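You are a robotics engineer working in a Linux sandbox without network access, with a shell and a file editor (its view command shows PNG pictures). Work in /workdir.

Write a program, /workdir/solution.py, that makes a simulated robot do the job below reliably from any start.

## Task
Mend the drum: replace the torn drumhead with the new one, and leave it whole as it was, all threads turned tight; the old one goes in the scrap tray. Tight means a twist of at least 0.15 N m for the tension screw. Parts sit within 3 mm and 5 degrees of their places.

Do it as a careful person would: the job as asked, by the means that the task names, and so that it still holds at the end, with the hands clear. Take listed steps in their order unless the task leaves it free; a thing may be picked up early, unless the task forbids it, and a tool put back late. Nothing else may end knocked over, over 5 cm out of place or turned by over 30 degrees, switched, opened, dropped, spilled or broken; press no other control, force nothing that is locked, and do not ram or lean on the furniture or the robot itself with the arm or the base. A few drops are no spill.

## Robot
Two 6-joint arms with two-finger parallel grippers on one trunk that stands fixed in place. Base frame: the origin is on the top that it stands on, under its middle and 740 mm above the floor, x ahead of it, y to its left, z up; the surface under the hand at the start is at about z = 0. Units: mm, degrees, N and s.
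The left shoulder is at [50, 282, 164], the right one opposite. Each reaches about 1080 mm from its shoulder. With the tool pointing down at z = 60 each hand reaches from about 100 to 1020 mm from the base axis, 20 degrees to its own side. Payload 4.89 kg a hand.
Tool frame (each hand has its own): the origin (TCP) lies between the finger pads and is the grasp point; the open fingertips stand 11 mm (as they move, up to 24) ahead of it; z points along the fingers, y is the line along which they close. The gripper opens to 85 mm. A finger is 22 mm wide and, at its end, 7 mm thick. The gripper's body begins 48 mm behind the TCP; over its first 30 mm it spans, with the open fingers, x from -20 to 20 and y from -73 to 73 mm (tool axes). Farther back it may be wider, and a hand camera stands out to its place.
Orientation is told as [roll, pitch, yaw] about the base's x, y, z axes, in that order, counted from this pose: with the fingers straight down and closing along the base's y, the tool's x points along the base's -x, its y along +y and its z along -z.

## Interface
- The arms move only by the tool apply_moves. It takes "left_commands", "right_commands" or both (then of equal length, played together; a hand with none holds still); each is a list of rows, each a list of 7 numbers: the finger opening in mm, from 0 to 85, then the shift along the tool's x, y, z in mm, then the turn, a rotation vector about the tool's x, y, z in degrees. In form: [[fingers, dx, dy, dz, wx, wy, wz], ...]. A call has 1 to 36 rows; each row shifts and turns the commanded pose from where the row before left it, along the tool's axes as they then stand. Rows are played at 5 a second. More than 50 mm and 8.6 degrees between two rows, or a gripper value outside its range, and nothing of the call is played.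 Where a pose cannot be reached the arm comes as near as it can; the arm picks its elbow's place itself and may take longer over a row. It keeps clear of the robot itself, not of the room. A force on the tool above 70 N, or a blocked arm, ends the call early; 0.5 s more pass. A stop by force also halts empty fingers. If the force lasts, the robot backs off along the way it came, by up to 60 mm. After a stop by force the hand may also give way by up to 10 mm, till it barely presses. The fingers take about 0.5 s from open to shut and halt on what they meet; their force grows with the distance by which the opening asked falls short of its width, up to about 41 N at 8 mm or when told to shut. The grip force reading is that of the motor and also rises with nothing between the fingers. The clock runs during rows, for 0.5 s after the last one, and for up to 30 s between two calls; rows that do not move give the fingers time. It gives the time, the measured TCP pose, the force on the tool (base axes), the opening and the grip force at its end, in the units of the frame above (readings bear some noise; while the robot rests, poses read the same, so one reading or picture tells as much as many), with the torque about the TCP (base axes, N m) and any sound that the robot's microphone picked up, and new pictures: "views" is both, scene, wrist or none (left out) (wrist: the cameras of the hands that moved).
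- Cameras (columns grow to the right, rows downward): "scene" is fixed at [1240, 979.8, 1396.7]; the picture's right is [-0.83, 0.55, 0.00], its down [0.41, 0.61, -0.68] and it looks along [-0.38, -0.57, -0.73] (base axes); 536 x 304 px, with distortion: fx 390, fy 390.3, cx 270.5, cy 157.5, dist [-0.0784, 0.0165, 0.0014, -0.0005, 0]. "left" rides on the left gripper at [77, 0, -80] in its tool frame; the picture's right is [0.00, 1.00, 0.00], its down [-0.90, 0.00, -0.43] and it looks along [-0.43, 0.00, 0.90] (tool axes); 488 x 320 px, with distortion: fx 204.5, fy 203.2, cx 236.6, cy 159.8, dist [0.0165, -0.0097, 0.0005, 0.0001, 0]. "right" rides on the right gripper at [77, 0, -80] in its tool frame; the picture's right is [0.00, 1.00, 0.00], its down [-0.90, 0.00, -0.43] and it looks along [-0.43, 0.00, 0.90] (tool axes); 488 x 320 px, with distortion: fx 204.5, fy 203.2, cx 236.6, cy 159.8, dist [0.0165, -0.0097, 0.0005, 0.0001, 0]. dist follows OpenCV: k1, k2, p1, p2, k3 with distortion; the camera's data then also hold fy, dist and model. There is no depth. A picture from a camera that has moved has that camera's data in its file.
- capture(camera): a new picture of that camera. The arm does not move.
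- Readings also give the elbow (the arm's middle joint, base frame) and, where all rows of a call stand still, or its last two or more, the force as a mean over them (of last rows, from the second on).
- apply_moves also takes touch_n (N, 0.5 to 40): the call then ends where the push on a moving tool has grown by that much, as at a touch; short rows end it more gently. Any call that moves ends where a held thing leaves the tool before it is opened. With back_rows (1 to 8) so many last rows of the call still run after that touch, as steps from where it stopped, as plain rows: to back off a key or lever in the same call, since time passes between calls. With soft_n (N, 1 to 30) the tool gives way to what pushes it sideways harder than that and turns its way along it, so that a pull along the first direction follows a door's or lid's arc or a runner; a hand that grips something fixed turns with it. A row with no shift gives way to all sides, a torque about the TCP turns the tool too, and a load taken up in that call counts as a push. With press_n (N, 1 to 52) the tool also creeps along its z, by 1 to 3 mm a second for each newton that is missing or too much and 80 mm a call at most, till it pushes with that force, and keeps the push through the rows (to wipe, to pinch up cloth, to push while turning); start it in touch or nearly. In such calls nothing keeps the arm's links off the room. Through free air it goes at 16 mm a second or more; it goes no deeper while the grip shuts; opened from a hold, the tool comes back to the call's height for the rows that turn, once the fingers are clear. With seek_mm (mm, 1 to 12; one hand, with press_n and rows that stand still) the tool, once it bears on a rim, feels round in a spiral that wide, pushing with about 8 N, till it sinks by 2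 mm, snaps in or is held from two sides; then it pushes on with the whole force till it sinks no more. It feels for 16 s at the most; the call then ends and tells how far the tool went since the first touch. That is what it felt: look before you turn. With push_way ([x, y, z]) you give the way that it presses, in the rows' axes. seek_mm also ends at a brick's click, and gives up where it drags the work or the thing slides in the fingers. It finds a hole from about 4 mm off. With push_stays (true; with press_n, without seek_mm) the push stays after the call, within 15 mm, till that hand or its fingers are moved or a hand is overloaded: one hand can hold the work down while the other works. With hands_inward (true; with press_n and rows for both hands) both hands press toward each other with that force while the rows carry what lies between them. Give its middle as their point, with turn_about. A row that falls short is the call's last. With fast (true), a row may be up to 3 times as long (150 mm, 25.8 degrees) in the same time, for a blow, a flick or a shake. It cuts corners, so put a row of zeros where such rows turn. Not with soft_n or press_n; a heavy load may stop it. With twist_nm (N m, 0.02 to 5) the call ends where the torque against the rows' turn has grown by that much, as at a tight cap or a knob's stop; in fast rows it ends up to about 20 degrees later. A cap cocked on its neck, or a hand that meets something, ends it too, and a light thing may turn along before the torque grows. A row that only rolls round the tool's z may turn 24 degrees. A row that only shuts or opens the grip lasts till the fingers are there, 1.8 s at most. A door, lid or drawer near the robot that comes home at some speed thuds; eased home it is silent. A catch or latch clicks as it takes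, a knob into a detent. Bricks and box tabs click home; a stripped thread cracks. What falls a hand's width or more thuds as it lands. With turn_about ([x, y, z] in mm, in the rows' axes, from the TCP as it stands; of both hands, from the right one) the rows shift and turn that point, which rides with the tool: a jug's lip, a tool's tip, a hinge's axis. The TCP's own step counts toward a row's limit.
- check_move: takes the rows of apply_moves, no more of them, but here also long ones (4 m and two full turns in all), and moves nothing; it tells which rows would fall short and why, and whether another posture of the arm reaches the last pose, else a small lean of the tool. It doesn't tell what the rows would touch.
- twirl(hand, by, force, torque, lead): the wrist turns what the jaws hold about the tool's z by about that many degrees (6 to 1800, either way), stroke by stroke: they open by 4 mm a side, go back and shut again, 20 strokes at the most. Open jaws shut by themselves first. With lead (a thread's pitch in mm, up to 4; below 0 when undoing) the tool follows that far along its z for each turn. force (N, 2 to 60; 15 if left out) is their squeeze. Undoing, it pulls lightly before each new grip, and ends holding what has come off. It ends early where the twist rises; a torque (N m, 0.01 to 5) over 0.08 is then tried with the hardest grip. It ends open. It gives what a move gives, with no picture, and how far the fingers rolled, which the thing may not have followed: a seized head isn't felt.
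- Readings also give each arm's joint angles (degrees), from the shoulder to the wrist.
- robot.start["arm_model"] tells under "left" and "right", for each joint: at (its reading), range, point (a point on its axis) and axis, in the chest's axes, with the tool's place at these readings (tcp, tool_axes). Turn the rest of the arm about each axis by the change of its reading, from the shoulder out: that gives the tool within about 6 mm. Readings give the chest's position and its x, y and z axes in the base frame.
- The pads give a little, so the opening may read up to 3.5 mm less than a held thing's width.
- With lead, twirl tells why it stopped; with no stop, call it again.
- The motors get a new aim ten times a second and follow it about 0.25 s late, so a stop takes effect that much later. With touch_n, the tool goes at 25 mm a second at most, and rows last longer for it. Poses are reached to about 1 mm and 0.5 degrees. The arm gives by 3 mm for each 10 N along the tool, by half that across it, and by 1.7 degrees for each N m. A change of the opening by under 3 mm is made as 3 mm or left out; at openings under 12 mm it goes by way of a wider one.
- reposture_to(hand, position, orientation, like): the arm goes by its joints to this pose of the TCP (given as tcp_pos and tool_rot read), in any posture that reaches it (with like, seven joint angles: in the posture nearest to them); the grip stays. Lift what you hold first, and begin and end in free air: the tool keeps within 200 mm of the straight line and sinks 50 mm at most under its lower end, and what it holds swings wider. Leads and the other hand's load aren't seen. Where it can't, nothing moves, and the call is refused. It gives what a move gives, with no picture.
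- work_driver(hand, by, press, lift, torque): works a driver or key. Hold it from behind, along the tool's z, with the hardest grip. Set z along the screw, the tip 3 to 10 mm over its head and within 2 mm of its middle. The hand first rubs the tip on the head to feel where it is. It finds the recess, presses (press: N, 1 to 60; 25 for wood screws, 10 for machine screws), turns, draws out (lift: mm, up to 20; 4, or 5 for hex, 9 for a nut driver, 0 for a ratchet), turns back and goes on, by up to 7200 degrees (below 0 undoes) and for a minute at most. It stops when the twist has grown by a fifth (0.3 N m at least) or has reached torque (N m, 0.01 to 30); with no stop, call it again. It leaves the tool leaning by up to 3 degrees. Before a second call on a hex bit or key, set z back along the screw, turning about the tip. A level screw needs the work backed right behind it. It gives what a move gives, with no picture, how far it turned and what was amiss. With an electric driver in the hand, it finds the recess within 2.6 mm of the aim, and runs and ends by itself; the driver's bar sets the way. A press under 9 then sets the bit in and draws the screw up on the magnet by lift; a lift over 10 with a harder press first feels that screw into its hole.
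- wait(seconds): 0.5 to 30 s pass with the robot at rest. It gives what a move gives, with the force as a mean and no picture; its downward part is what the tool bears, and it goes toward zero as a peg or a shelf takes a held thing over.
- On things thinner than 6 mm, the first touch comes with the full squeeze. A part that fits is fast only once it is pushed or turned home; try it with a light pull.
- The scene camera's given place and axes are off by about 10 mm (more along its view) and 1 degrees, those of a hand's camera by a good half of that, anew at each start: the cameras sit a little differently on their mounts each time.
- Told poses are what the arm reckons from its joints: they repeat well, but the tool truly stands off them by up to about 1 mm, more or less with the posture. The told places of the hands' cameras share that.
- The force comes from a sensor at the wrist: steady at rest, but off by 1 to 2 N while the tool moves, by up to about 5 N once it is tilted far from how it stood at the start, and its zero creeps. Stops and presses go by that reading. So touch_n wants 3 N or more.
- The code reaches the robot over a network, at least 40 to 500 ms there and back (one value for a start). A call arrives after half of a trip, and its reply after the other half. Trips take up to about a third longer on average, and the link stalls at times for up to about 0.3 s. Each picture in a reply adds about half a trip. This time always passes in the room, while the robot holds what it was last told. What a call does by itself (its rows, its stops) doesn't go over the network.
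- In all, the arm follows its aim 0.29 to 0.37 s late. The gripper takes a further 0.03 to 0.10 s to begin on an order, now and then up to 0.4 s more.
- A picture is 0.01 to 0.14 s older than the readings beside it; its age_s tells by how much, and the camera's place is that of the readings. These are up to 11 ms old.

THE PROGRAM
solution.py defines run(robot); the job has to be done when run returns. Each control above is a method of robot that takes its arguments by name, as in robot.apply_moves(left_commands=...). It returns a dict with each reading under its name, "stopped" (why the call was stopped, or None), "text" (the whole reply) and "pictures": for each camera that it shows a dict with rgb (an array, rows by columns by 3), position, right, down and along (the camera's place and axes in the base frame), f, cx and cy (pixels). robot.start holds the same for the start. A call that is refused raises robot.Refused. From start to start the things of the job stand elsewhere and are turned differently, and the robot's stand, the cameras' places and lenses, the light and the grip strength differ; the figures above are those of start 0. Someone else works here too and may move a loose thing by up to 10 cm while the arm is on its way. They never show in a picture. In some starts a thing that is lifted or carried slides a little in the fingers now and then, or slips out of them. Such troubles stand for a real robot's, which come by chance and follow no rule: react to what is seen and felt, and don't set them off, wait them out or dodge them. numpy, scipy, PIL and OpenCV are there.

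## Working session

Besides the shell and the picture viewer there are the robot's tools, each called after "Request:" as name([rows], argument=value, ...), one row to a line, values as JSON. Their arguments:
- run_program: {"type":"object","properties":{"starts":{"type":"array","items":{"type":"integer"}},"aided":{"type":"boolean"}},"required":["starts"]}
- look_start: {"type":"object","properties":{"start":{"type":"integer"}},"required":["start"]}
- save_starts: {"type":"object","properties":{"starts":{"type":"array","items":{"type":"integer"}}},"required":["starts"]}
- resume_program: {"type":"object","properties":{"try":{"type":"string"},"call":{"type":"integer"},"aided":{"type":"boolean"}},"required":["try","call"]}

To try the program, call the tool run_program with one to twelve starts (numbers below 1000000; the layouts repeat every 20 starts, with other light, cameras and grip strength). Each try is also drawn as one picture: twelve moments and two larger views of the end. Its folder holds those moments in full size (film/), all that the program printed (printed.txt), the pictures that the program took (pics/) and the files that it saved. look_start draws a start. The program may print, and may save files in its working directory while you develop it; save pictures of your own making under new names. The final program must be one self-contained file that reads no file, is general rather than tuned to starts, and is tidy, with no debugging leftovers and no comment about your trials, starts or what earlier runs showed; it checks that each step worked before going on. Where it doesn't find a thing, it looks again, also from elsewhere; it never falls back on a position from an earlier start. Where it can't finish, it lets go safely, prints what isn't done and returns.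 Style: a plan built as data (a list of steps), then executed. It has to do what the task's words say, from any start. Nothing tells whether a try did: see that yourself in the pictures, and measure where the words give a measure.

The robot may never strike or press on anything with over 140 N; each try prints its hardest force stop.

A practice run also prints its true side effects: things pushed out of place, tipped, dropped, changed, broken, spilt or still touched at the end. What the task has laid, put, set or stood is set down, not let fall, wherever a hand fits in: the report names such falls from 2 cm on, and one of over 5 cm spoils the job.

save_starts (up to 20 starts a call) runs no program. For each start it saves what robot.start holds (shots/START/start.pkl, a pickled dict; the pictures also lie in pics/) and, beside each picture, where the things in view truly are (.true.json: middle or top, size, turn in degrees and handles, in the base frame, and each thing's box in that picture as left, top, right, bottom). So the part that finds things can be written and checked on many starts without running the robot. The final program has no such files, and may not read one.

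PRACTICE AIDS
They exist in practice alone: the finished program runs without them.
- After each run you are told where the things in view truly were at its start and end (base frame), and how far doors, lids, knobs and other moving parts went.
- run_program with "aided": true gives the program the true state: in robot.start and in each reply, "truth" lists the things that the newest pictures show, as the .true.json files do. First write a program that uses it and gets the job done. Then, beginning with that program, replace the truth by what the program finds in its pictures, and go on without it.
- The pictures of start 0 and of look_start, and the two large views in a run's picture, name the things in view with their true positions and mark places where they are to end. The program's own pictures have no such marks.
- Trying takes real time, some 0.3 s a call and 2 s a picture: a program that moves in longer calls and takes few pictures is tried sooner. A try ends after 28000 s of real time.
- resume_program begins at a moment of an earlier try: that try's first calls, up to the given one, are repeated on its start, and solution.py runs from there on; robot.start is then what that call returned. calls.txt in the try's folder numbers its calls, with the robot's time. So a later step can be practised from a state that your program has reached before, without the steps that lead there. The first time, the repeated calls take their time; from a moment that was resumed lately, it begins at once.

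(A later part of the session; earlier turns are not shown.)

Request:
run_program(starts=[607,608,538,700,701,702,703,704,705,706,709,710], aided=true)

```text
start 607: the program ran to its end; ended at 1020 s after 456 calls; force stops 0; side effects: none; picture: runs/061_start607/film.png
truly, at the start (base frame, mm): small drum middle [619.0, -139.0, 50.0], turned 86.0 degrees; new drumhead middle [427.0, -371.0, 40.0], turned 100.0 degrees; drum hoop middle [619.0, -139.0, 102.0], turned 86.0 degrees; tension screw middle [556.0, -67.0, 94.0], turned 86.0 degrees; tension screw middle [547.0, -202.0, 94.0], turned 86.0 degrees; tension screw middle [683.0, -211.0, 94.0], turned 86.0 degrees; tension screw middle [691.0, -75.0, 94.0], turned 86.0 degrees; torn drumhead middle [619.0, -139.0, 92.0], turned 86.0 degrees; scrap tray top [457.0, 230.0, 5.0], turned 96.0 degrees; screw stand middle [465.0, 14.0, 23.0], turned 107.0 degrees; scrap tray middle [457.0, 230.0, 14.0], turned 96.0 degrees; drumhead stand middle [427.0, -371.0, 24.0], turned 100.0 degrees; drum leaflet middle [198.0, -111.0, 133.0], turned 89.0 degrees
truly, at the end (base frame, mm): small drum middle [604.0, -121.0, 50.0], turned 99.0 degrees; new drumhead middle [427.0, -371.0, 40.0], turned 100.0 degrees; drum hoop middle [214.0, 223.0, 10.0], turned 55.0 degrees; tension screw middle [488.0, 22.0, 41.0], turned -25.0 degrees; tension screw middle [442.0, 8.0, 41.0], turned -15.0 degrees; tension screw middle [534.0, 36.0, 41.0], turned -25.0 degrees; tension screw middle [396.0, -6.0, 41.0], turned -28.0 degrees; torn drumhead middle [604.0, -123.0, 92.0], turned 101.0 degrees; scrap tray top [457.0, 230.0, 5.0], turned 96.0 degrees; drumhead stand middle [427.0, -371.0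, 24.0], turned 100.0 degrees; scrap tray middle [457.0, 230.0, 14.0], turned 96.0 degrees
bring the drum within reach: the drum did not follow the hand
put the torn head in the scrap tray: the drum was not found
put the torn head in the scrap tray: the drum was not found
put the torn head in the scrap tray: a hand met something beside the drumhead
put the torn head in the scrap tray: the drumhead is not between the hands
put the torn head in the scrap tray: the hands have no room to carry the drumhead
Not done: put the torn head in the scrap tray; seat the new head; put the hoop back; put in screw 1; put in screw 2; put in screw 3; put in screw 4; run screw 1 down; run screw 3 down; run screw 2 down; run screw 4 down; tighten screw 1; tighten screw 3; tighten screw 2; tighten screw 4; slide the drum back; clear the hands
time 1019.6 calls 456 cpu 223

start 608: the program ran to its end; ended at 1663 s after 692 calls; force stops 0; side effects: none; picture: runs/061_start608/film.png
truly, at the start (base frame, mm): small drum middle [585.0, -147.0, 50.0], turned 133.0 degrees; new drumhead middle [409.0, -390.0, 40.0], turned 88.0 degrees; drum hoop middle [585.0, -147.0, 102.0], turned 133.0 degrees; tension screw middle [489.0, -144.0, 94.0], turned 133.0 degrees; tension screw middle [581.0, -243.0, 94.0], turned 133.0 degrees; tension screw middle [681.0, -151.0, 94.0], turned 133.0 degrees; tension screw middle [588.0, -52.0, 94.0], turned 133.0 degrees; torn drumhead middle [585.0, -147.0, 92.0], turned 133.0 degrees; scrap tray top [457.0, 214.0, 5.0], turned 107.0 degrees; screw stand middle [560.0, 13.0, 23.0], turned 91.0 degrees; scrap tray middle [457.0, 214.0, 14.0], turned 107.0 degrees; drumhead stand middle [409.0, -390.0, 24.0], turned 88.0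 degrees; drum leaflet middle [205.0, -152.0, 133.0], turned 90.0 degrees
truly, at the end (base frame, mm): small drum middle [585.0, -145.0, 50.0], turned 131.0 degrees; new drumhead middle [587.0, -145.0, 92.0], turned 101.0 degrees; drum hoop middle [586.0, -144.0, 102.0], turned 131.0 degrees; tension screw middle [490.0, -138.0, 94.0], turned -144.0 degrees; tension screw middle [579.0, -241.0, 94.0], turned -147.0 degrees; tension screw middle [681.0, -152.0, 94.0], turned -173.0 degrees; tension screw middle [592.0, -49.0, 94.0], turned -145.0 degrees; torn drumhead middle [457.0, 217.0, 14.0], turned 132.0 degrees; scrap tray top [457.0, 214.0, 5.0], turned 107.0 degrees; drum leaflet middle [206.0, -152.0, 133.0], turned 90.0 degrees; drumhead stand middle [409.0, -390.0, 24.0], turned 88.0 degrees; scrap tray middle [457.0, 214.0, 14.0], turned 107.0 degrees
The drum is mended.
time 1663.4 calls 692 cpu 163

start 538: the program ran to its end; ended at 1683 s after 680 calls; force stops 0; side effects: none; picture: runs/061_start538/film.png
truly, at the start (base frame, mm): small drum middle [619.0, -222.0, 50.0], turned 114.0 degrees; new drumhead middle [407.0, -337.0, 40.0], turned 88.0 degrees; drum hoop middle [619.0, -222.0, 102.0], turned 114.0 degrees; tension screw middle [529.0, -187.0, 94.0], turned 114.0 degrees; tension screw middle [584.0, -312.0, 94.0], turned 114.0 degrees; tension screw middle [708.0, -257.0, 94.0], turned 114.0 degrees; tension screw middle [654.0, -133.0, 94.0], turned 114.0 degrees; torn drumhead middle [619.0, -222.0, 92.0], turned 114.0 degrees; scrap tray top [474.0, 257.0, 5.0], turned 89.0 degrees; drumhead stand middle [407.0, -337.0, 24.0], turned 88.0 degrees; screw stand middle [513.0, 57.0, 23.0], turned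 109.0 degrees; scrap tray middle [474.0, 257.0, 14.0], turned 89.0 degrees; drum leaflet middle [197.0, -43.0, 133.0], turned 89.0 degrees
truly, at the end (base frame, mm): small drum middle [614.0, -220.0, 50.0], turned 112.0 degrees; new drumhead middle [614.0, -220.0, 92.0], turned 109.0 degrees; drum hoop middle [614.0, -221.0, 102.0], turned 112.0 degrees; tension screw middle [525.0, -183.0, 94.0], turned -161.0 degrees; tension screw middle [577.0, -309.0, 94.0], turned 173.0 degrees; tension screw middle [702.0, -258.0, 94.0], turned -159.0 degrees; tension screw middle [651.0, -132.0, 94.0], turned -160.0 degrees; torn drumhead middle [475.0, 259.0, 14.0], turned 115.0 degrees; scrap tray top [474.0, 257.0, 5.0], turned 89.0 degrees; drumhead stand middle [407.0, -337.0, 24.0], turned 88.0 degrees; scrap tray middle [474.0, 257.0, 14.0], turned 89.0 degrees; drum leaflet middle [197.0, -43.0, 133.0], turned 89.0 degrees
The drum is mended.
time 1682.8 calls 680 cpu 179

start 700: the program ran to its end; ended at 1655 s after 670 calls; force stops 0; side effects: none; picture: runs/061_start700/film.png
truly, at the start (base frame, mm): small drum middle [576.0, -76.0, 50.0], turned 91.0 degrees; new drumhead middle [446.0, -312.0, 40.0], turned 84.0 degrees; drum hoop middle [576.0, -76.0, 102.0], turned 91.0 degrees; tension screw middle [506.0, -9.0, 94.0], turned 91.0 degrees; tension screw middle [509.0, -145.0, 94.0], turned 91.0 degrees; tension screw middle [645.0, -142.0, 94.0], turned 91.0 degrees; tension screw middle [642.0, -6.0, 94.0], turned 91.0 degrees; torn drumhead middle [576.0, -76.0, 92.0], turned 91.0 degrees; scrap tray top [468.0, 286.0, 5.0], turned 83.0 degrees; drumhead stand middle [446.0, -312.0, 24.0], turned 84.0 degrees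; scrap tray middle [468.0, 286.0, 14.0], turned 83.0 degrees; screw stand middle [466.0, 64.0, 23.0], turned 81.0 degrees; drum leaflet middle [200.0, -75.0, 133.0], turned 90.0 degrees
truly, at the end (base frame, mm): small drum middle [579.0, -76.0, 50.0], turned 94.0 degrees; new drumhead middle [579.0, -76.0, 92.0], turned 85.0 degrees; drum hoop middle [579.0, -76.0, 102.0], turned 93.0 degrees; tension screw middle [507.0, -13.0, 94.0], turned 165.0 degrees; tension screw middle [515.0, -148.0, 94.0], turned 152.0 degrees; tension screw middle [651.0, -140.0, 94.0], turned 177.0 degrees; tension screw middle [643.0, -4.0, 94.0], turned 180.0 degrees; torn drumhead middle [470.0, 288.0, 14.0], turned 123.0 degrees; scrap tray top [468.0, 286.0, 5.0], turned 83.0 degrees; drumhead stand middle [446.0, -312.0, 24.0], turned 84.0 degrees; drum leaflet middle [200.0, -75.0, 133.0], turned 90.0 degrees; scrap tray middle [468.0, 286.0, 14.0], turned 83.0 degrees
run screw 3 down: the left hand met something on its way down
The drum is mended.
time 1654.9 calls 670 cpu 192

start 701: the program ran to its end; ended at 1769 s after 686 calls; force stops 0; side effects: none; picture: runs/061_start701/film.png
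truly, at the start (base frame, mm): small drum middle [614.0, -225.0, 50.0], turned 99.0 degrees; new drumhead middle [410.0, -320.0, 40.0], turned 90.0 degrees; drum hoop middle [614.0, -225.0, 102.0], turned 99.0 degrees; tension screw middle [537.0, -168.0, 94.0], turned 99.0 degrees; tension screw middle [558.0, -302.0, 94.0], turned 99.0 degrees; tension screw middle [692.0, -281.0, 94.0], turned 99.0 degrees; tension screw middle [671.0, -147.0, 94.0], turned 99.0 degrees; torn drumhead middle [614.0, -225.0, 92.0], turned 99.0 degrees; scrap tray top [464.0, 273.0, 5.0], turned 107.0 degrees; drumhead stand middle [410.0, -320.0, 24.0], turned 90.0 degrees; screw stand middle [548.0, 63.0, 23.0], turned 112.0 degrees; scrap tray middle [464.0, 273.0, 14.0], turned 107.0 degrees; drum leaflet middle [201.0, -77.0, 133.0], turned 91.0 degrees
truly, at the end (base frame, mm): small drum middle [610.0, -221.0, 50.0], turned 99.0 degrees; new drumhead middle [610.0, -222.0, 92.0], turned 109.0 degrees; drum hoop middle [611.0, -222.0, 102.0], turned 99.0 degrees; tension screw middle [533.0, -164.0, 94.0], turned -177.0 degrees; tension screw middle [553.0, -299.0, 94.0], turned -175.0 degrees; tension screw middle [687.0, -278.0, 94.0], turned -178.0 degrees; tension screw middle [667.0, -144.0, 94.0], turned -180.0 degrees; torn drumhead middle [465.0, 272.0, 14.0], turned 102.0 degrees; scrap tray top [464.0, 273.0, 5.0], turned 107.0 degrees; drumhead stand middle [410.0, -320.0, 24.0], turned 90.0 degrees; drum leaflet middle [201.0, -77.0, 133.0], turned 91.0 degrees; scrap tray middle [464.0, 273.0, 14.0], turned 107.0 degrees
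The drum is mended.
time 1769.0 calls 686 cpu 193

start 702: the program ran to its end; ended at 1609 s after 685 calls; force stops 0; side effects: none; picture: runs/061_start702/film.png
truly, at the start (base frame, mm): small drum middle [589.0, -124.0, 50.0], turned 89.0 degrees; new drumhead middle [412.0, -318.0, 40.0], turned 88.0 degrees; drum hoop middle [589.0, -124.0, 102.0], turned 89.0 degrees; tension screw middle [522.0, -56.0, 94.0], turned 89.0 degrees; tension screw middle [520.0, -191.0, 94.0], turned 89.0 degrees; tension screw middle [656.0, -193.0, 94.0], turned 89.0 degrees; tension screw middle [658.0, -57.0, 94.0], turned 89.0 degrees; torn drumhead middle [589.0, -124.0, 92.0], turned 89.0 degrees; scrap tray top [475.0, 269.0, 5.0], turned 90.0 degrees; drumhead stand middle [412.0, -318.0, 24.0], turned 88.0 degrees; screw stand middle [466.0, 78.0, 23.0], turned 114.0 degrees; scrap tray middle [475.0, 269.0, 14.0], turned 90.0 degrees; drum leaflet middle [200.0, -75.0, 133.0], turned 90.0 degrees
truly, at the end (base frame, mm): small drum middle [589.0, -121.0, 50.0], turned 89.0 degrees; new drumhead middle [590.0, -121.0, 92.0], turned 92.0 degrees; drum hoop middle [589.0, -122.0, 102.0], turned 89.0 degrees; tension screw middle [522.0, -52.0, 94.0], turned 172.0 degrees; tension screw middle [520.0, -188.0, 94.0], turned 151.0 degrees; tension screw middle [655.0, -190.0, 94.0], turned 156.0 degrees; tension screw middle [658.0, -54.0, 94.0], turned 174.0 degrees; torn drumhead middle [476.0, 270.0, 14.0], turned 91.0 degrees; scrap tray top [475.0, 269.0, 5.0], turned 90.0 degrees; drumhead stand middle [412.0, -318.0, 24.0], turned 88.0 degrees; drum leaflet middle [200.0, -75.0, 133.0], turned 90.0 degrees; scrap tray middle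 [475.0, 269.0, 14.0], turned 90.0 degrees
The drum is mended.
time 1609.1 calls 685 cpu 181

start 703: the program ran to its end; ended at 1651 s after 696 calls; force stops 0; side effects: none; picture: runs/061_start703/film.png
truly, at the start (base frame, mm): small drum middle [468.0, -36.0, 50.0], turned 86.0 degrees; new drumhead middle [429.0, -341.0, 40.0], turned 72.0 degrees; drum hoop middle [468.0, -36.0, 102.0], turned 86.0 degrees; tension screw middle [405.0, 36.0, 94.0], turned 86.0 degrees; tension screw middle [396.0, -99.0, 94.0], turned 86.0 degrees; tension screw middle [531.0, -109.0, 94.0], turned 86.0 degrees; tension screw middle [541.0, 26.0, 94.0], turned 86.0 degrees; torn drumhead middle [468.0, -36.0, 92.0], turned 86.0 degrees; scrap tray top [448.0, 269.0, 5.0], turned 87.0 degrees; screw stand middle [532.0, 112.0, 23.0], turned 86.0 degrees; scrap tray middle [448.0, 269.0, 14.0], turned 87.0 degrees; drumhead stand middle [429.0, -341.0, 24.0], turned 72.0 degrees; drum leaflet middle [203.0, -60.0, 133.0], turned 90.0 degrees
truly, at the end (base frame, mm): small drum middle [469.0, -32.0, 50.0], turned 86.0 degrees; new drumhead middle [469.0, -32.0, 92.0], turned 81.0 degrees; drum hoop middle [469.0, -32.0, 102.0], turned 86.0 degrees; tension screw middle [406.0, 40.0, 94.0], turned 159.0 degrees; tension screw middle [396.0, -95.0, 94.0], turned 176.0 degrees; tension screw middle [532.0, -105.0, 94.0], turned 155.0 degrees; tension screw middle [541.0, 31.0, 94.0], turned 126.0 degrees; torn drumhead middle [449.0, 272.0, 14.0], turned 86.0 degrees; scrap tray top [448.0, 269.0, 5.0], turned 87.0 degrees; drumhead stand middle [429.0, -341.0, 24.0], turned 72.0 degrees; drum leaflet middle [203.0, -60.0, 133.0], turned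 90.0 degrees; scrap tray middle [448.0, 269.0, 14.0], turned 87.0 degrees
The drum is mended.
time 1651.4 calls 696 cpu 184

start 704: the program ran to its end; ended at 1691 s after 676 calls; force stops 0; side effects: none; picture: runs/061_start704/film.png
truly, at the start (base frame, mm): small drum middle [604.0, -97.0, 50.0], turned 76.0 degrees; new drumhead middle [428.0, -323.0, 40.0], turned 100.0 degrees; drum hoop middle [604.0, -97.0, 102.0], turned 76.0 degrees; tension screw middle [556.0, -15.0, 94.0], turned 76.0 degrees; tension screw middle [522.0, -146.0, 94.0], turned 76.0 degrees; tension screw middle [653.0, -180.0, 94.0], turned 76.0 degrees; tension screw middle [687.0, -48.0, 94.0], turned 76.0 degrees; torn drumhead middle [604.0, -97.0, 92.0], turned 76.0 degrees; scrap tray top [450.0, 292.0, 5.0], turned 96.0 degrees; screw stand middle [611.0, 101.0, 23.0], turned 79.0 degrees; drumhead stand middle [428.0, -323.0, 24.0], turned 100.0 degrees; scrap tray middle [450.0, 292.0, 14.0], turned 96.0 degrees
truly, at the end (base frame, mm): small drum middle [598.0, -92.0, 50.0], turned 75.0 degrees; new drumhead middle [598.0, -92.0, 92.0], turned 110.0 degrees; drum hoop middle [598.0, -91.0, 102.0], turned 75.0 degrees; tension screw middle [551.0, -8.0, 94.0], turned 150.0 degrees; tension screw middle [514.0, -139.0, 94.0], turned 161.0 degrees; tension screw middle [645.0, -175.0, 94.0], turned 153.0 degrees; tension screw middle [681.0, -44.0, 94.0], turned 133.0 degrees; torn drumhead middle [450.0, 294.0, 14.0], turned 77.0 degrees; scrap tray top [450.0, 292.0, 5.0], turned 96.0 degrees; drumhead stand middle [428.0, -323.0, 24.0], turned 100.0 degrees; drum leaflet middle [198.0, -86.0, 133.0], turned 92.0 degrees; scrap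 tray middle [450.0, 292.0, 14.0], turned 96.0 degrees
The drum is mended.
time 1691.2 calls 676 cpu 170

start 705: the program ran to its end; ended at 1528 s after 689 calls; force stops 0; side effects: none; picture: runs/061_start705/film.png
truly, at the start (base frame, mm): small drum middle [557.0, -11.0, 50.0], turned 89.0 degrees; new drumhead middle [444.0, -227.0, 40.0], turned 96.0 degrees; drum hoop middle [557.0, -11.0, 102.0], turned 89.0 degrees; tension screw middle [490.0, 58.0, 94.0], turned 89.0 degrees; tension screw middle [487.0, -78.0, 94.0], turned 89.0 degrees; tension screw middle [623.0, -81.0, 94.0], turned 89.0 degrees; tension screw middle [626.0, 55.0, 94.0], turned 89.0 degrees; torn drumhead middle [557.0, -11.0, 92.0], turned 89.0 degrees; scrap tray top [467.0, 350.0, 5.0], turned 85.0 degrees; drumhead stand middle [444.0, -227.0, 24.0], turned 96.0 degrees; scrap tray middle [467.0, 350.0, 14.0], turned 85.0 degrees; screw stand middle [514.0, 155.0, 23.0], turned 88.0 degrees; drum leaflet middle [199.0, 8.0, 133.0], turned 91.0 degrees
truly, at the end (base frame, mm): small drum middle [558.0, -10.0, 50.0], turned 86.0 degrees; new drumhead middle [559.0, -9.0, 92.0], turned 92.0 degrees; drum hoop middle [559.0, -10.0, 102.0], turned 86.0 degrees; tension screw middle [495.0, 63.0, 94.0], turned 167.0 degrees; tension screw middle [485.0, -72.0, 94.0], turned 134.0 degrees; tension screw middle [621.0, -82.0, 94.0], turned 152.0 degrees; tension screw middle [631.0, 53.0, 94.0], turned 151.0 degrees; torn drumhead middle [469.0, 353.0, 14.0], turned 90.0 degrees; scrap tray top [467.0, 350.0, 5.0], turned 85.0 degrees; drumhead stand middle [444.0, -227.0, 24.0], turned 96.0 degrees; scrap tray middle [467.0, 350.0, 14.0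], turned 85.0 degrees
The drum is mended.
time 1528.2 calls 689 cpu 166

start 706: the program ran to its end; ended at 1587 s after 678 calls; force stops 0; side effects: none; picture: runs/061_start706/film.png
truly, at the start (base frame, mm): small drum middle [504.0, -89.0, 50.0], turned 58.0 degrees; new drumhead middle [433.0, -343.0, 40.0], turned 79.0 degrees; drum hoop middle [504.0, -89.0, 102.0], turned 58.0 degrees; tension screw middle [483.0, 5.0, 94.0], turned 58.0 degrees; tension screw middle [410.0, -110.0, 94.0], turned 58.0 degrees; tension screw middle [525.0, -183.0, 94.0], turned 58.0 degrees; tension screw middle [598.0, -68.0, 94.0], turned 58.0 degrees; torn drumhead middle [504.0, -89.0, 92.0], turned 58.0 degrees; scrap tray top [470.0, 249.0, 5.0], turned 90.0 degrees; drumhead stand middle [433.0, -343.0, 24.0], turned 79.0 degrees; screw stand middle [507.0, 86.0, 23.0], turned 102.0 degrees; scrap tray middle [470.0, 249.0, 14.0], turned 90.0 degrees; drum leaflet middle [200.0, -60.0, 133.0], turned 89.0 degrees
truly, at the end (base frame, mm): small drum middle [504.0, -88.0, 50.0], turned 59.0 degrees; new drumhead middle [505.0, -88.0, 92.0], turned 96.0 degrees; drum hoop middle [505.0, -89.0, 102.0], turned 59.0 degrees; tension screw middle [481.0, 5.0, 94.0], turned 146.0 degrees; tension screw middle [411.0, -111.0, 94.0], turned 73.0 degrees; tension screw middle [527.0, -182.0, 94.0], turned 122.0 degrees; tension screw middle [597.0, -65.0, 94.0], turned 152.0 degrees; torn drumhead middle [471.0, 250.0, 14.0], turned 59.0 degrees; scrap tray top [470.0, 249.0, 5.0], turned 90.0 degrees; drumhead stand middle [433.0, -343.0, 24.0], turned 79.0 degrees; drum leaflet middle [200.0, -60.0, 133.0], turned 89.0 degrees;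 scrap tray middle [470.0, 249.0, 14.0], turned 90.0 degrees
The drum is mended.
time 1587.2 calls 678 cpu 163

start 709: the program ran to its end; ended at 1737 s after 700 calls; force stops 0; side effects: none; picture: runs/061_start709/film.png
truly, at the start (base frame, mm): small drum middle [574.0, 29.0, 50.0], turned 76.0 degrees; new drumhead middle [445.0, -214.0, 40.0], turned 68.0 degrees; drum hoop middle [574.0, 29.0, 102.0], turned 76.0 degrees; tension screw middle [525.0, 112.0, 94.0], turned 76.0 degrees; tension screw middle [492.0, -20.0, 94.0], turned 76.0 degrees; tension screw middle [623.0, -54.0, 94.0], turned 76.0 degrees; tension screw middle [657.0, 78.0, 94.0], turned 76.0 degrees; torn drumhead middle [574.0, 29.0, 92.0], turned 76.0 degrees; scrap tray top [450.0, 371.0, 5.0], turned 107.0 degrees; drumhead stand middle [445.0, -214.0, 24.0], turned 68.0 degrees; screw stand middle [476.0, 188.0, 23.0], turned 92.0 degrees; scrap tray middle [450.0, 371.0, 14.0], turned 107.0 degrees
truly, at the end (base frame, mm): small drum middle [566.0, 27.0, 50.0], turned 76.0 degrees; new drumhead middle [566.0, 27.0, 92.0], turned 68.0 degrees; drum hoop middle [566.0, 27.0, 102.0], turned 76.0 degrees; tension screw middle [518.0, 110.0, 94.0], turned 157.0 degrees; tension screw middle [484.0, -22.0, 94.0], turned 116.0 degrees; tension screw middle [615.0, -55.0, 94.0], turned 170.0 degrees; tension screw middle [649.0, 76.0, 94.0], turned 127.0 degrees; torn drumhead middle [453.0, 370.0, 14.0], turned 76.0 degrees; scrap tray top [450.0, 371.0, 5.0], turned 107.0 degrees; drumhead stand middle [445.0, -214.0, 24.0], turned 68.0 degrees; scrap tray middle [450.0, 371.0, 14.0], turned 107.0 degrees; drum leaflet middle [197.0, -29.0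, 133.0], turned 89.0 degrees; screw stand middle [476.0, 187.0, 23.0], turned 93.0 degrees
put the hoop back: what the right hand held has left its fingers
The drum is mended.
time 1737.1 calls 700 cpu 238

start 710: the program ran to its end; ended at 1704 s after 694 calls; force stops 0; side effects: none; picture: runs/061_start710/film.png
truly, at the start (base frame, mm): small drum middle [581.0, -45.0, 50.0], turned 101.0 degrees; new drumhead middle [402.0, -285.0, 40.0], turned 90.0 degrees; drum hoop middle [581.0, -45.0, 102.0], turned 101.0 degrees; tension screw middle [501.0, 9.0, 94.0], turned 101.0 degrees; tension screw middle [527.0, -124.0, 94.0], turned 101.0 degrees; tension screw middle [661.0, -98.0, 94.0], turned 101.0 degrees; tension screw middle [634.0, 35.0, 94.0], turned 101.0 degrees; torn drumhead middle [581.0, -45.0, 92.0], turned 101.0 degrees; scrap tray top [463.0, 348.0, 5.0], turned 99.0 degrees; screw stand middle [570.0, 166.0, 23.0], turned 85.0 degrees; scrap tray middle [463.0, 348.0, 14.0], turned 99.0 degrees; drumhead stand middle [402.0, -285.0, 24.0], turned 90.0 degrees; drum leaflet middle [200.0, -25.0, 133.0], turned 90.0 degrees
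truly, at the end (base frame, mm): small drum middle [580.0, -45.0, 50.0], turned 102.0 degrees; new drumhead middle [580.0, -44.0, 92.0], turned 89.0 degrees; drum hoop middle [579.0, -44.0, 102.0], turned 102.0 degrees; tension screw middle [499.0, 7.0, 94.0], turned -180.0 degrees; tension screw middle [528.0, -126.0, 94.0], turned 176.0 degrees; tension screw middle [660.0, -97.0, 94.0], turned 176.0 degrees; tension screw middle [631.0, 36.0, 94.0], turned -180.0 degrees; torn drumhead middle [462.0, 349.0, 14.0], turned 103.0 degrees; scrap tray top [463.0, 348.0, 5.0], turned 99.0 degrees; drumhead stand middle [402.0, -285.0, 24.0], turned 90.0 degrees; scrap tray middle [463.0, 348.0, 14.0], turned 99.0 degrees; drum leaflet middle [200.0, -25.0, 133.0], turned 90.0 degrees
The drum is mended.
time 1703.5 calls 694 cpu 239
```

```bash
cd /workdir; cp v/solution_061.py solution.py; L=runs/061_start607/log.txt; a=$(grep -n 'STEP bring' $L | cut -d: -f1); b=$(grep -n 'STEP take out screw 1' $L | cut -d: -f1); sed -n "${a},${b}p" $L | sed "s/('crew'[^)]*), //g" | cut -c1-210; echo; a=$(grep -n 'STEP lay the hoop' $L | cut -d: -f1); sed -n "${a},+75p" $L | sed "s/('crew'[^)]*), //g" | cut -c1-210
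```

```text
== STEP bring the drum within reach call 24 {'drum': [598.1, -159.8, 41.4], 'new head': [452.1, -378.5, 0.0], 'stand': [465.2, 13.8, 17.3], 'tray': [456.0, 231.7, 5.5], 'leaflet': [197.4, -115.1, 0.2]}
#25 t=92.0 l [591.8, -128.5, 306.7] [0.0, -0.1, 99.8] F [-0.2, 0.3, 0.5] T [-0.05, -0.02, 0.0] o 85.1 0.0 
#26 view v0026l [('drum', [619.0, -139.0, 50.0], 86.0, 0), ('new', [427.0, -371.0, 40.0], 100.0, 0), ('hoop', [619.0, -139.0, 102.0], 86.0, 0), ('tor', [619.0, -139.0, 92.0], 86.0, 0), ('tand', [465.0, 14.0, 23
   fit 150 0.72 1.0 [621.0, -138.4, 41.5] was [598.1, -159.8, 41.4]
#27 t=94.0 l [615.8, -107.8, 306.7] [0.1, 0.0, 99.8] F [-1.0, -0.5, 0.2] T [0.05, -0.14, -0.01] o 85.1 0.1 
#28 view v0028l [('drum', [619.0, -139.0, 50.0], 86.0, 0), ('new', [427.0, -371.0, 40.0], 100.0, 0), ('hoop', [619.0, -139.0, 102.0], 86.0, 0), ('tor', [619.0, -139.0, 92.0], 86.0, 0), ('tand', [465.0, 14.0, 23
   fit 150 0.61 1.0 [621.4, -136.5, 41.1] was [621.0, -138.4, 41.5]
#29 t=103.2 l [627.4, -55.0, 228.7] [-0.1, 0.0, 176.1] F [0.1, -0.3, 0.4] T [0.03, 0.0, 0.02] o 24.8 0.1 
#30 t=106.9 l [627.3, -55.1, 152.5] [-0.1, 0.0, 176.2] F [-0.1, 0.2, 0.6] T [-0.02, -0.02, 0.01] o 24.8 0.0 {'touch_n': 5.0}
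#31 t=108.6 l [627.5, -55.2, 127.6] [-0.1, 0.0, 176.2] F [0.0, 0.5, 0.8] T [-0.05, -0.02, 0.0] o 24.8 0.0 {'touch_n': 5.0}
#32 t=109.9 l [627.1, -55.7, 127.8] [0.3, 0.3, 175.8] F [-0.93, -1.19, 0.92] T [-0.03, 0.03, -0.23] o 5.0 39.2 
#33 t=111.6 l [599.3, -48.1, 127.9] [0.1, 0.7, 177.3] F [8.2, 1.6, 1.3] T [-0.02, -0.25, 0.61] o 5.6 40.2 
#34 t=113.3 l [599.1, -48.5, 127.9] [0.1, 0.7, 177.5] F [0.23, -0.15, 0.32] T [0.04, -0.04, -0.01] o 24.8 0.1 
#35 t=115.3 l [558.2, -129.1, 306.6] [-0.1, 0.1, 176.4] F [-0.8, 0.7, 0.0] T [-0.1, -0.12, 0.01] o 24.8 0.1 
#36 view v0036l [('drum', [605.0, -130.0, 50.0], 95.0, 0), ('new', [427.0, -371.0, 40.0], 100.0, 0), ('hoop', [604.0, -130.0, 102.0], 95.0, 0), ('tor', [606.0, -129.0, 92.0], 95.0, 0), ('tand', [465.0, 14.0, 23
   fit 150 0.69 0.96 [604.4, -132.4, 49.2] was [590.3, -130.8, 41.4]
!! TROUBLE Trouble('the drum did not follow the hand')
#37 t=117.0 l [558.5, -128.7, 306.6] [0.0, 0.0, 176.4] F [-0.69, 0.84, 0.05] T [-0.12, -0.14, 0.0] o 24.8 0.1 
#38 t=117.8 r [340.3, -288.1, 399.7] [0.3, 0.0, 0.1] F [0.43, 0.09, 0.13] T [-0.02, 0.07, -0.03] o 85.1 0.0 
#39 t=120.1 l [573.4, -130.1, 305.1] [0.0, 0.0, 176.5] F [-0.4, 0.4, 0.5] T [-0.1, -0.05, -0.01] o 24.8 0.0 
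#40 view v0040l [('drum', [605.0, -130.0, 50.0], 95.0, 0), ('new', [427.0, -371.0, 40.0], 100.0, 0), ('hoop', [604.0, -130.0, 102.0], 95.0, 0), ('tor', [606.0, -129.0, 92.0], 95.0, 0), ('tand', [465.0, 14.0, 23
   fit 150 0.66 1.0 [606.0, -127.5, 49.5] was [604.4, -132.4, 49.2]
#41 t=122.3 l [600.7, -46.1, 230.6] [0.3, -0.1, -175.8] F [0.1, 0.6, 0.1] T [-0.09, -0.02, 0.03] o 24.8 0.0 
#42 t=126.1 l [600.1, -45.9, 152.4] [0.1, 0.0, -175.8] F [-0.8, -0.3, 1.6] T [0.05, -0.12, 0.02] o 24.8 0.0 {'touch_n': 5.0}
#43 t=127.8 l [600.0, -46.0, 127.2] [0.1, -0.1, -175.8] F [-0.1, 0.6, 0.3] T [-0.1, -0.05, 0.0] o 24.8 0.0 {'touch_n': 5.0}
#44 t=129.1 l [600.0, -46.3, 127.4] [0.2, 0.0, -175.6] F [0.03, -1.49, 0.54] T [-0.1, -0.02, -0.14] o 5.0 39.6 
#45 t=130.1 l [598.7, -33.7, 127.4] [0.6, 0.0, -175.6] F [1.4, -8.6, -0.2] T [-0.1, -0.03, 0.03] o 5.0 39.5 
#46 t=131.8 l [598.7, -33.8, 127.3] [0.5, 0.0, -175.6] F [0.15, -0.58, 0.21] T [0.05, -0.02, 0.01] o 24.8 0.0 
#47 t=133.9 l [572.8, -114.6, 306.3] [0.1, -0.1, -176.1] F [0.2, -0.1, 0.6] T [0.01, 0.03, 0.0] o 24.8 0.0 
#48 view v0048l [('drum', [605.0, -117.0, 50.0], 96.0, 0), ('new', [427.0, -371.0, 40.0], 100.0, 0), ('hoop', [604.0, -116.0, 102.0], 96.0, 0), ('tor', [605.0, -117.0, 92.0], 96.0, 0), ('tand', [465.0, 14.0, 23
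   fit 150 0.67 1.0 [607.8, -117.3, 51.2] was [604.4, -112.4, 49.2]
== STEP take out screw 1 call 48 

== STEP lay the hoop aside call 314 
#315 t=663.4 l [220.7, 209.4, 259.3] [-0.2, -0.4, -73.2] F [-0.3, 0.1, 0.2] T [-0.01, -0.05, 0.01] o 38.0 0.1 
#316 view v0316l [('drum', [604.0, -121.0, 50.0], 99.0, 0), ('new', [427.0, -371.0, 40.0], 100.0, 0), ('hoop', [603.0, -123.0, 102.0], 100.0, 0), ('tor', [605.0, -122.0, 92.0], 100.0, 0), ('tray', [457.0, 230.0
#317 t=667.1 l [613.5, -150.0, 283.2] [0.0, 0.3, -73.2] F [-0.9, 0.4, 0.1] T [-0.09, -0.12, 0.02] o 38.0 0.0 
#318 view v0318l [('drum', [604.0, -121.0, 50.0], 99.0, 0), ('new', [427.0, -371.0, 40.0], 100.0, 0), ('hoop', [603.0, -123.0, 102.0], 100.0, 0), ('tor', [605.0, -122.0, 92.0], 100.0, 0), ('tand', [465.0, 15.0,
   fit 150 0.54 1.0 [603.0, -124.3, 55.8] was [602.9, -119.3, 53.4]
   HOLD left (315, -90, 0) pose [683.6, -109.0, 127.5, 0.0, -0.0, -79.2] patch [215.0, 225.0, 8.4] aside [0.0, 0.0, 0.0]
#319 t=669.6 l [684.4, -108.1, 229.2] [0.0, 0.0, -79.3] F [-0.4, 0.1, 0.0] T [-0.04, -0.08, 0.02] o 24.8 0.0 
#320 t=673.4 l [683.3, -108.8, 152.5] [-0.1, -0.1, -79.2] F [-0.7, 0.3, 0.2] T [-0.05, -0.11, 0.03] o 24.8 0.1 {'touch_n': 5.0}
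#321 t=675.0 l [683.4, -109.0, 127.1] [-0.1, 0.0, -79.2] F [-0.8, 0.1, 0.3] T [-0.04, -0.11, 0.01] o 24.8 0.2 {'touch_n': 5.0}
#322 t=676.3 l [683.4, -108.8, 127.3] [0.0, -0.1, -79.4] F [-0.33, 0.86, 0.55] T [-0.05, -0.1, -0.1] o 5.0 39.5 
#323 t=678.2 l [683.9, -109.2, 157.5] [0.2, 0.0, -79.2] F [-1.1, 0.2, -2.6] T [-0.02, -0.3, -0.02] o 5.0 39.5 
#324 t=679.3 l [683.8, -109.1, 163.1] [0.2, -0.1, -79.2] F [-0.2, 0.3, -2.0] T [-0.03, -0.18, 0.0] o 5.0 39.7 
#325 t=683.2 l [280.1, 175.4, 163.5] [0.2, -0.3, -126.2] F [-0.2, -0.3, -1.6] T [-0.05, -0.15, 0.02] o 5.0 39.8 
#326 t=688.0 l [279.8, 175.4, 59.6] [0.0, -0.2, -126.2] F [0.0, 0.3, -1.8] T [-0.13, -0.14, 0.02] o 5.0 39.4 {'touch_n': 5.0}
#327 t=692.6 l [280.2, 175.1, 35.3] [-0.3, -0.1, -126.2] F [-0.5, 0.1, -1.4] T [-0.02, -0.13, 0.01] o 5.0 39.2 {'touch_n': 5.0} stopped in row 20 (left hand): TOUCH
#328 t=694.2 l [280.2, 175.1, 35.2] [-0.3, -0.1, -126.2] F [-0.62, 0.36, -0.38] T [-0.05, -0.1, 0.01] o 24.8 0.1 
#329 t=696.4 l [199.0, 205.0, 229.1] [0.5, 0.0, -126.3] F [-0.3, 1.6, 0.8] T [-0.22, -0.03, 0.01] o 24.8 0.1 
#330 view v0330l [('drum', [604.0, -121.0, 50.0], 99.0, 0), ('new', [427.0, -371.0, 40.0], 100.0, 0), ('hoop', [214.0, 223.0, 10.0], 55.0, 0), ('tor', [604.0, -123.0, 92.0], 101.0, 0), ('tray', [457.0, 230.0, 1
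   fit 150 0.63 1.0 [215.8, 222.8, 9.5] was [215.0, 225.0, 8.4]
== STEP put the torn head in the scrap tray call 330 
#331 t=699.3 l [446.1, 218.7, 289.9] [0.1, -0.2, -126.3] F [-0.2, 0.5, -0.2] T [-0.1, -0.03, 0.0] o 24.8 0.1 
#332 view v0332l [('drum', [604.0, -121.0, 50.0], 99.0, 0), ('new', [427.0, -371.0, 40.0], 100.0, 0), ('hoop', [214.0, 223.0, 10.0], 55.0, 0), ('tor', [604.0, -123.0, 92.0], 101.0, 0), ('tray', [457.0, 230.0, 1
   fit 150 0.91 0.94 [456.6, 230.9, 5.7] was [456.0, 231.7, 5.5]
#333 t=704.2 l [339.8, 328.0, 399.8] [0.1, -0.2, 0.0] F [-1.3, 0.7, -0.1] T [-0.1, -0.19, 0.0] o 24.8 0.0 
#334 t=706.9 r [626.8, -100.8, 268.7] [-0.2, 0.3, 44.9] F [-0.2, 0.2, 0.3] T [-0.04, -0.04, 0.0] o 85.1 0.1 
#335 view v0335r [('drum', [604.0, -121.0, 50.0], 99.0, 0), ('new', [427.0, -371.0, 40.0], 100.0, 0), ('hoop', [214.0, 223.0, 10.0], 55.0, 0), ('tor', [604.0, -123.0, 92.0], 101.0, 0), ('tand', [465.0, 15.0, 23
   fit 150 0.51 1.0 [630.4, -107.5, 54.6] was [603.0, -124.3, 55.8]
#336 t=710.0 r [629.8, -74.4, 269.9] [0.0, 0.0, 90.3] F [-0.3, 0.2, 0.6] T [-0.02, -0.06, -0.02] o 85.1 0.1 
#337 view v0337r [('drum', [604.0, -121.0, 50.0], 99.0, 0), ('new', [427.0, -371.0, 40.0], 100.0, 0), ('hoop', [214.0, 223.0, 10.0], 55.0, 0), ('tor', [604.0, -123.0, 92.0], 101.0, 0), ('tand', [465.0, 15.0, 23
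   fit 150 0.62 1.0 [609.7, -95.1, 54.1] was [630.4, -107.5, 54.6]
#338 t=713.0 r [633.1, -72.0, 270.0] [0.0, 0.0, 45.1] F [-0.3, -0.1, 0.4] T [0.05, -0.07, -0.03] o 85.1 0.0 
#339 view v0339r [('drum', [604.0, -121.0, 50.0], 99.0, 0), ('new', [427.0, -371.0, 40.0], 100.0, 0), ('hoop', [214.0, 223.0, 10.0], 55.0, 0), ('tor', [604.0, -123.0, 92.0], 101.0, 0), ('tand', [465.0, 15.0, 23
   fit 150 0.63 0.81 [626.4, -107.7, 54.2] was [609.7, -95.1, 54.1]
#340 t=715.9 r [626.4, -74.1, 270.1] [0.0, 0.0, 90.1] F [-0.3, 0.1, 0.5] T [0.02, -0.06, -0.01] o 85.1 0.0 
#341 view v0341r [('drum', [604.0, -121.0, 50.0], 99.0, 0), ('new', [427.0, -371.0, 40.0], 100.0, 0), ('hoop', [214.0, 223.0, 10.0], 55.0, 0), ('tor', [604.0, -123.0, 92.0], 101.0, 0), ('tand', [465.0, 15.0, 23
   fit 150 0.61 0.99 [609.4, -96.3, 54.8] was [626.4, -107.7, 54.2]
#342 t=719.0 r [632.8, -73.2, 269.6] [0.0, 0.0, 45.0] F [-0.3, 0.0, 0.6] T [0.0, -0.05, -0.04] o 85.1 0.0 
#343 view v0343r [('drum', [604.0, -121.0, 50.0], 99.0, 0), ('new', [427.0, -371.0, 40.0], 100.0, 0), ('hoop', [214.0, 223.0, 10.0], 55.0, 0), ('tor', [604.0, -123.0, 92.0], 101.0, 0), ('tand', [465.0, 15.0, 23
   fit 150 0.63 0.82 [626.3, -107.5, 54.1] was [609.4, -96.3, 54.8]
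#344 t=722.0 r [626.4, -74.3, 270.2] [0.0, -0.1, 90.2] F [0.1, -0.2, 0.7] T [0.04, 0.01, -0.01] o 85.1 0.0 
#345 view v0345r [('drum', [604.0, -121.0, 50.0], 99.0, 0), ('new', [427.0, -371.0, 40.0], 100.0, 0), ('hoop', [214.0, 223.0, 10.0], 55.0, 0), ('tor', [604.0, -123.0, 92.0], 101.0, 0), ('tand', [465.0, 15.0, 23
   fit 150 0.64 1.0 [609.8, -94.8, 54.0] was [626.3, -107.5, 54.1]
#346 t=725.1 r [633.2, -71.3, 269.8] [0.0, 0.0, 45.0] F [-0.5, 0.1, 0.1] T [-0.01, -0.1, -0.01] o 85.1 0.2 
#347 view v0347r [('drum', [604.0, -121.0, 50.0], 99.0, 0), ('new', [427.0, -371.0, 40.0], 100.0, 0), ('hoop', [214.0, 223.0, 10.0], 55.0, 0), ('tor', [604.0, -123.0, 92.0], 101.0, 0), ('tand', [465.0, 15.0, 23
   fit 150 0.5 0.82 [630.1, -108.2, 54.9] was [609.8, -94.8, 54.0]
!! TROUBLE Trouble('the drum was not found')
#348 t=726.8 l [339.9, 328.0, 399.8] [0.2, -0.1, -0.1] F [-1.26, 0.62, -0.29] T [-0.09, -0.2, 0.02] o 24.8 0.1 
#349 t=727.7 r [633.2, -71.4, 270.0] [0.0, 0.0, 45.2] F [-0.48, 0.1, 0.33] T [0.0, -0.1, -0.02] o 85.1 0.0 
#350 t=730.4 r [339.3, -287.0, 399.0] [0.3, 0.0, 0.0] F [0.3, 0.6, 0.5] T [-0.1, 0.08, 0.0] o 85.1 0.0 
#351 t=732.4 l [472.5, 230.1, 290.3] [0.1, 0.1, -0.1] F [0.0, 0.6, 0.6] T [-0.12, -0.01, 0.03] o 24.8 0.0 
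#352 view v0352l [('drum', [604.0, -121.0, 50.0], 99.0, 0), ('new', [427.0, -371.0, 40.0], 100.0, 0), ('hoop', [214.0, 223.0, 10.0], 55.0, 0), ('tor', [604.0, -123.0, 92.0], 101.0, 0), ('tray', [457.0, 230.0, 1
   fit 150 0.92 1.0 [459.9, 231.4, 5.6] was [456.6, 230.9, 5.7]
#353 t=734.9 l [339.7, 328.3, 399.6] [-0.2, -0.3, -0.1] F [0.3, -0.2, 0.1] T [0.02, 0.03, 0.0] o 24.8 0.1 
#354 t=738.1 r [630.6, -75.7, 269.6] [0.0, 0.1, 90.2] F [-0.4, -0.2, 0.7] T [0.06, -0.06, -0.02] o 85.1 0.1 
#355 view v0355r [('drum', [604.0, -121.0, 50.0], 99.0, 0), ('new', [427.0, -371.0, 40.0], 100.0, 0), ('hoop', [214.0, 223.0, 10.0], 55.0, 0), ('tor', [604.0, -123.0, 92.0], 101.0, 0), ('tand', [465.0, 15.0, 23
   fit 150 0.63 1.0 [609.7, -96.3, 54.9] was [630.1, -108.2, 54.9]
#356 t=741.1 r [632.9, -73.7, 269.6] [-0.2, 0.1, 44.6] F [-0.4, 0.5, 0.3] T [-0.07, -0.05, 0.0] o 85.1 0.1 
#357 view v0357r [('drum', [604.0, -121.0, 50.0], 99.0, 0), ('new', [427.0, -371.0, 40.0], 100.0, 0), ('hoop', [214.0, 223.0, 10.0], 55.0, 0), ('tor', [604.0, -123.0, 92.0], 101.0, 0), ('tand', [465.0, 15.0, 23
   fit 150 0.62 0.82 [626.4, -107.9, 54.1] was [609.7, -96.3, 54.9]
#358 t=744.0 r [626.9, -74.8, 269.4] [-0.2, 0.0, 90.1] F [0.1, 0.5, 0.2] T [-0.04, 0.01, -0.02] o 85.1 0.1 
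#359 view v0359r [('drum', [604.0, -121.0, 50.0], 99.0, 0), ('new', [427.0, -371.0, 40.0], 100.0, 0), ('hoop', [214.0, 223.0, 10.0], 55.0, 0), ('tor', [604.0, -123.0, 92.0], 101.0, 0), ('tand', [465.0, 15.0, 23
   fit 150 0.6 0.99 [609.5, -96.8, 54.9] was [626.4, -107.9, 54.1]
#360 t=746.9 r [632.9, -73.5, 269.0] [0.2, 0.2, 44.8] F [-0.3, 0.3, 0.8] T [-0.05, -0.04, -0.02] o 85.1 0.0 
#361 view v0361r [('drum', [604.0, -121.0, 50.0], 99.0, 0), ('new', [427.0, -371.0, 40.0], 100.0, 0), ('hoop', [214.0, 223.0, 10.0], 55.0, 0), ('tor', [604.0, -123.0, 92.0], 101.0, 0), ('tand', [465.0, 15.0, 23
   fit 150 0.62 0.82 [626.6, -107.9, 54.1] was [609.5, -96.8, 54.9]
#362 t=749.8 r [627.0, -74.8, 270.6] [0.0, -0.2, 90.0] F [0.2, 0.1, 0.5] T [-0.01, 0.01, -0.02] o 85.1 0.1 
#363 view v0363r [('drum', [604.0, -121.0, 50.0], 99.0, 0), ('new', [427.0, -371.0, 40.0], 100.0, 0), ('hoop', [214.0, 223.0, 10.0], 55.0, 0), ('tor', [604.0, -123.0, 92.0], 101.0, 0), ('tand', [465.0, 15.0, 23
   fit 150 0.6 0.99 [609.6, -96.5, 54.8] was [626.6, -107.9, 54.1]
#364 t=752.8 r [633.0, -73.6, 269.3] [0.0, -0.2, 45.1] F [-0.2, 0.2, 0.4] T [-0.04, -0.04, -0.01] o 85.1 0.0 
#365 view v0365r [('drum', [604.0, -121.0, 50.0], 99.0, 0), ('new', [427.0, -371.0, 40.0], 100.0, 0), ('hoop', [214.0, 223.0, 10.0], 55.0, 0), ('tor', [604.0, -123.0, 92.0], 101.0, 0), ('tand', [465.0, 15.0, 23
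   fit 150 0.49 0.82 [630.0, -108.6, 54.6] was [609.6, -96.5, 54.8]
#366 t=755.7 r [630.4, -75.4, 269.6] [0.0, -0.3, 90.1] F [-0.4, 0.4, 0.3] T [-0.05, -0.09, -0.03] o 85.1 0.2 
#367 view v0367r [('drum', [604.0, -121.0, 50.0], 99.0, 0), ('new', [427.0, -371.0, 40.0], 100.0, 0), ('hoop', [214.0, 223.0, 10.0], 55.0, 0), ('tor', [604.0, -123.0, 92.0], 101.0, 0), ('tand', [465.0, 15.0, 23
   fit 150 0.62 0.99 [609.5, -96.4, 54.9] was [630.0, -108.6, 54.6]
!! TROUBLE Trouble('the drum was not found')
```

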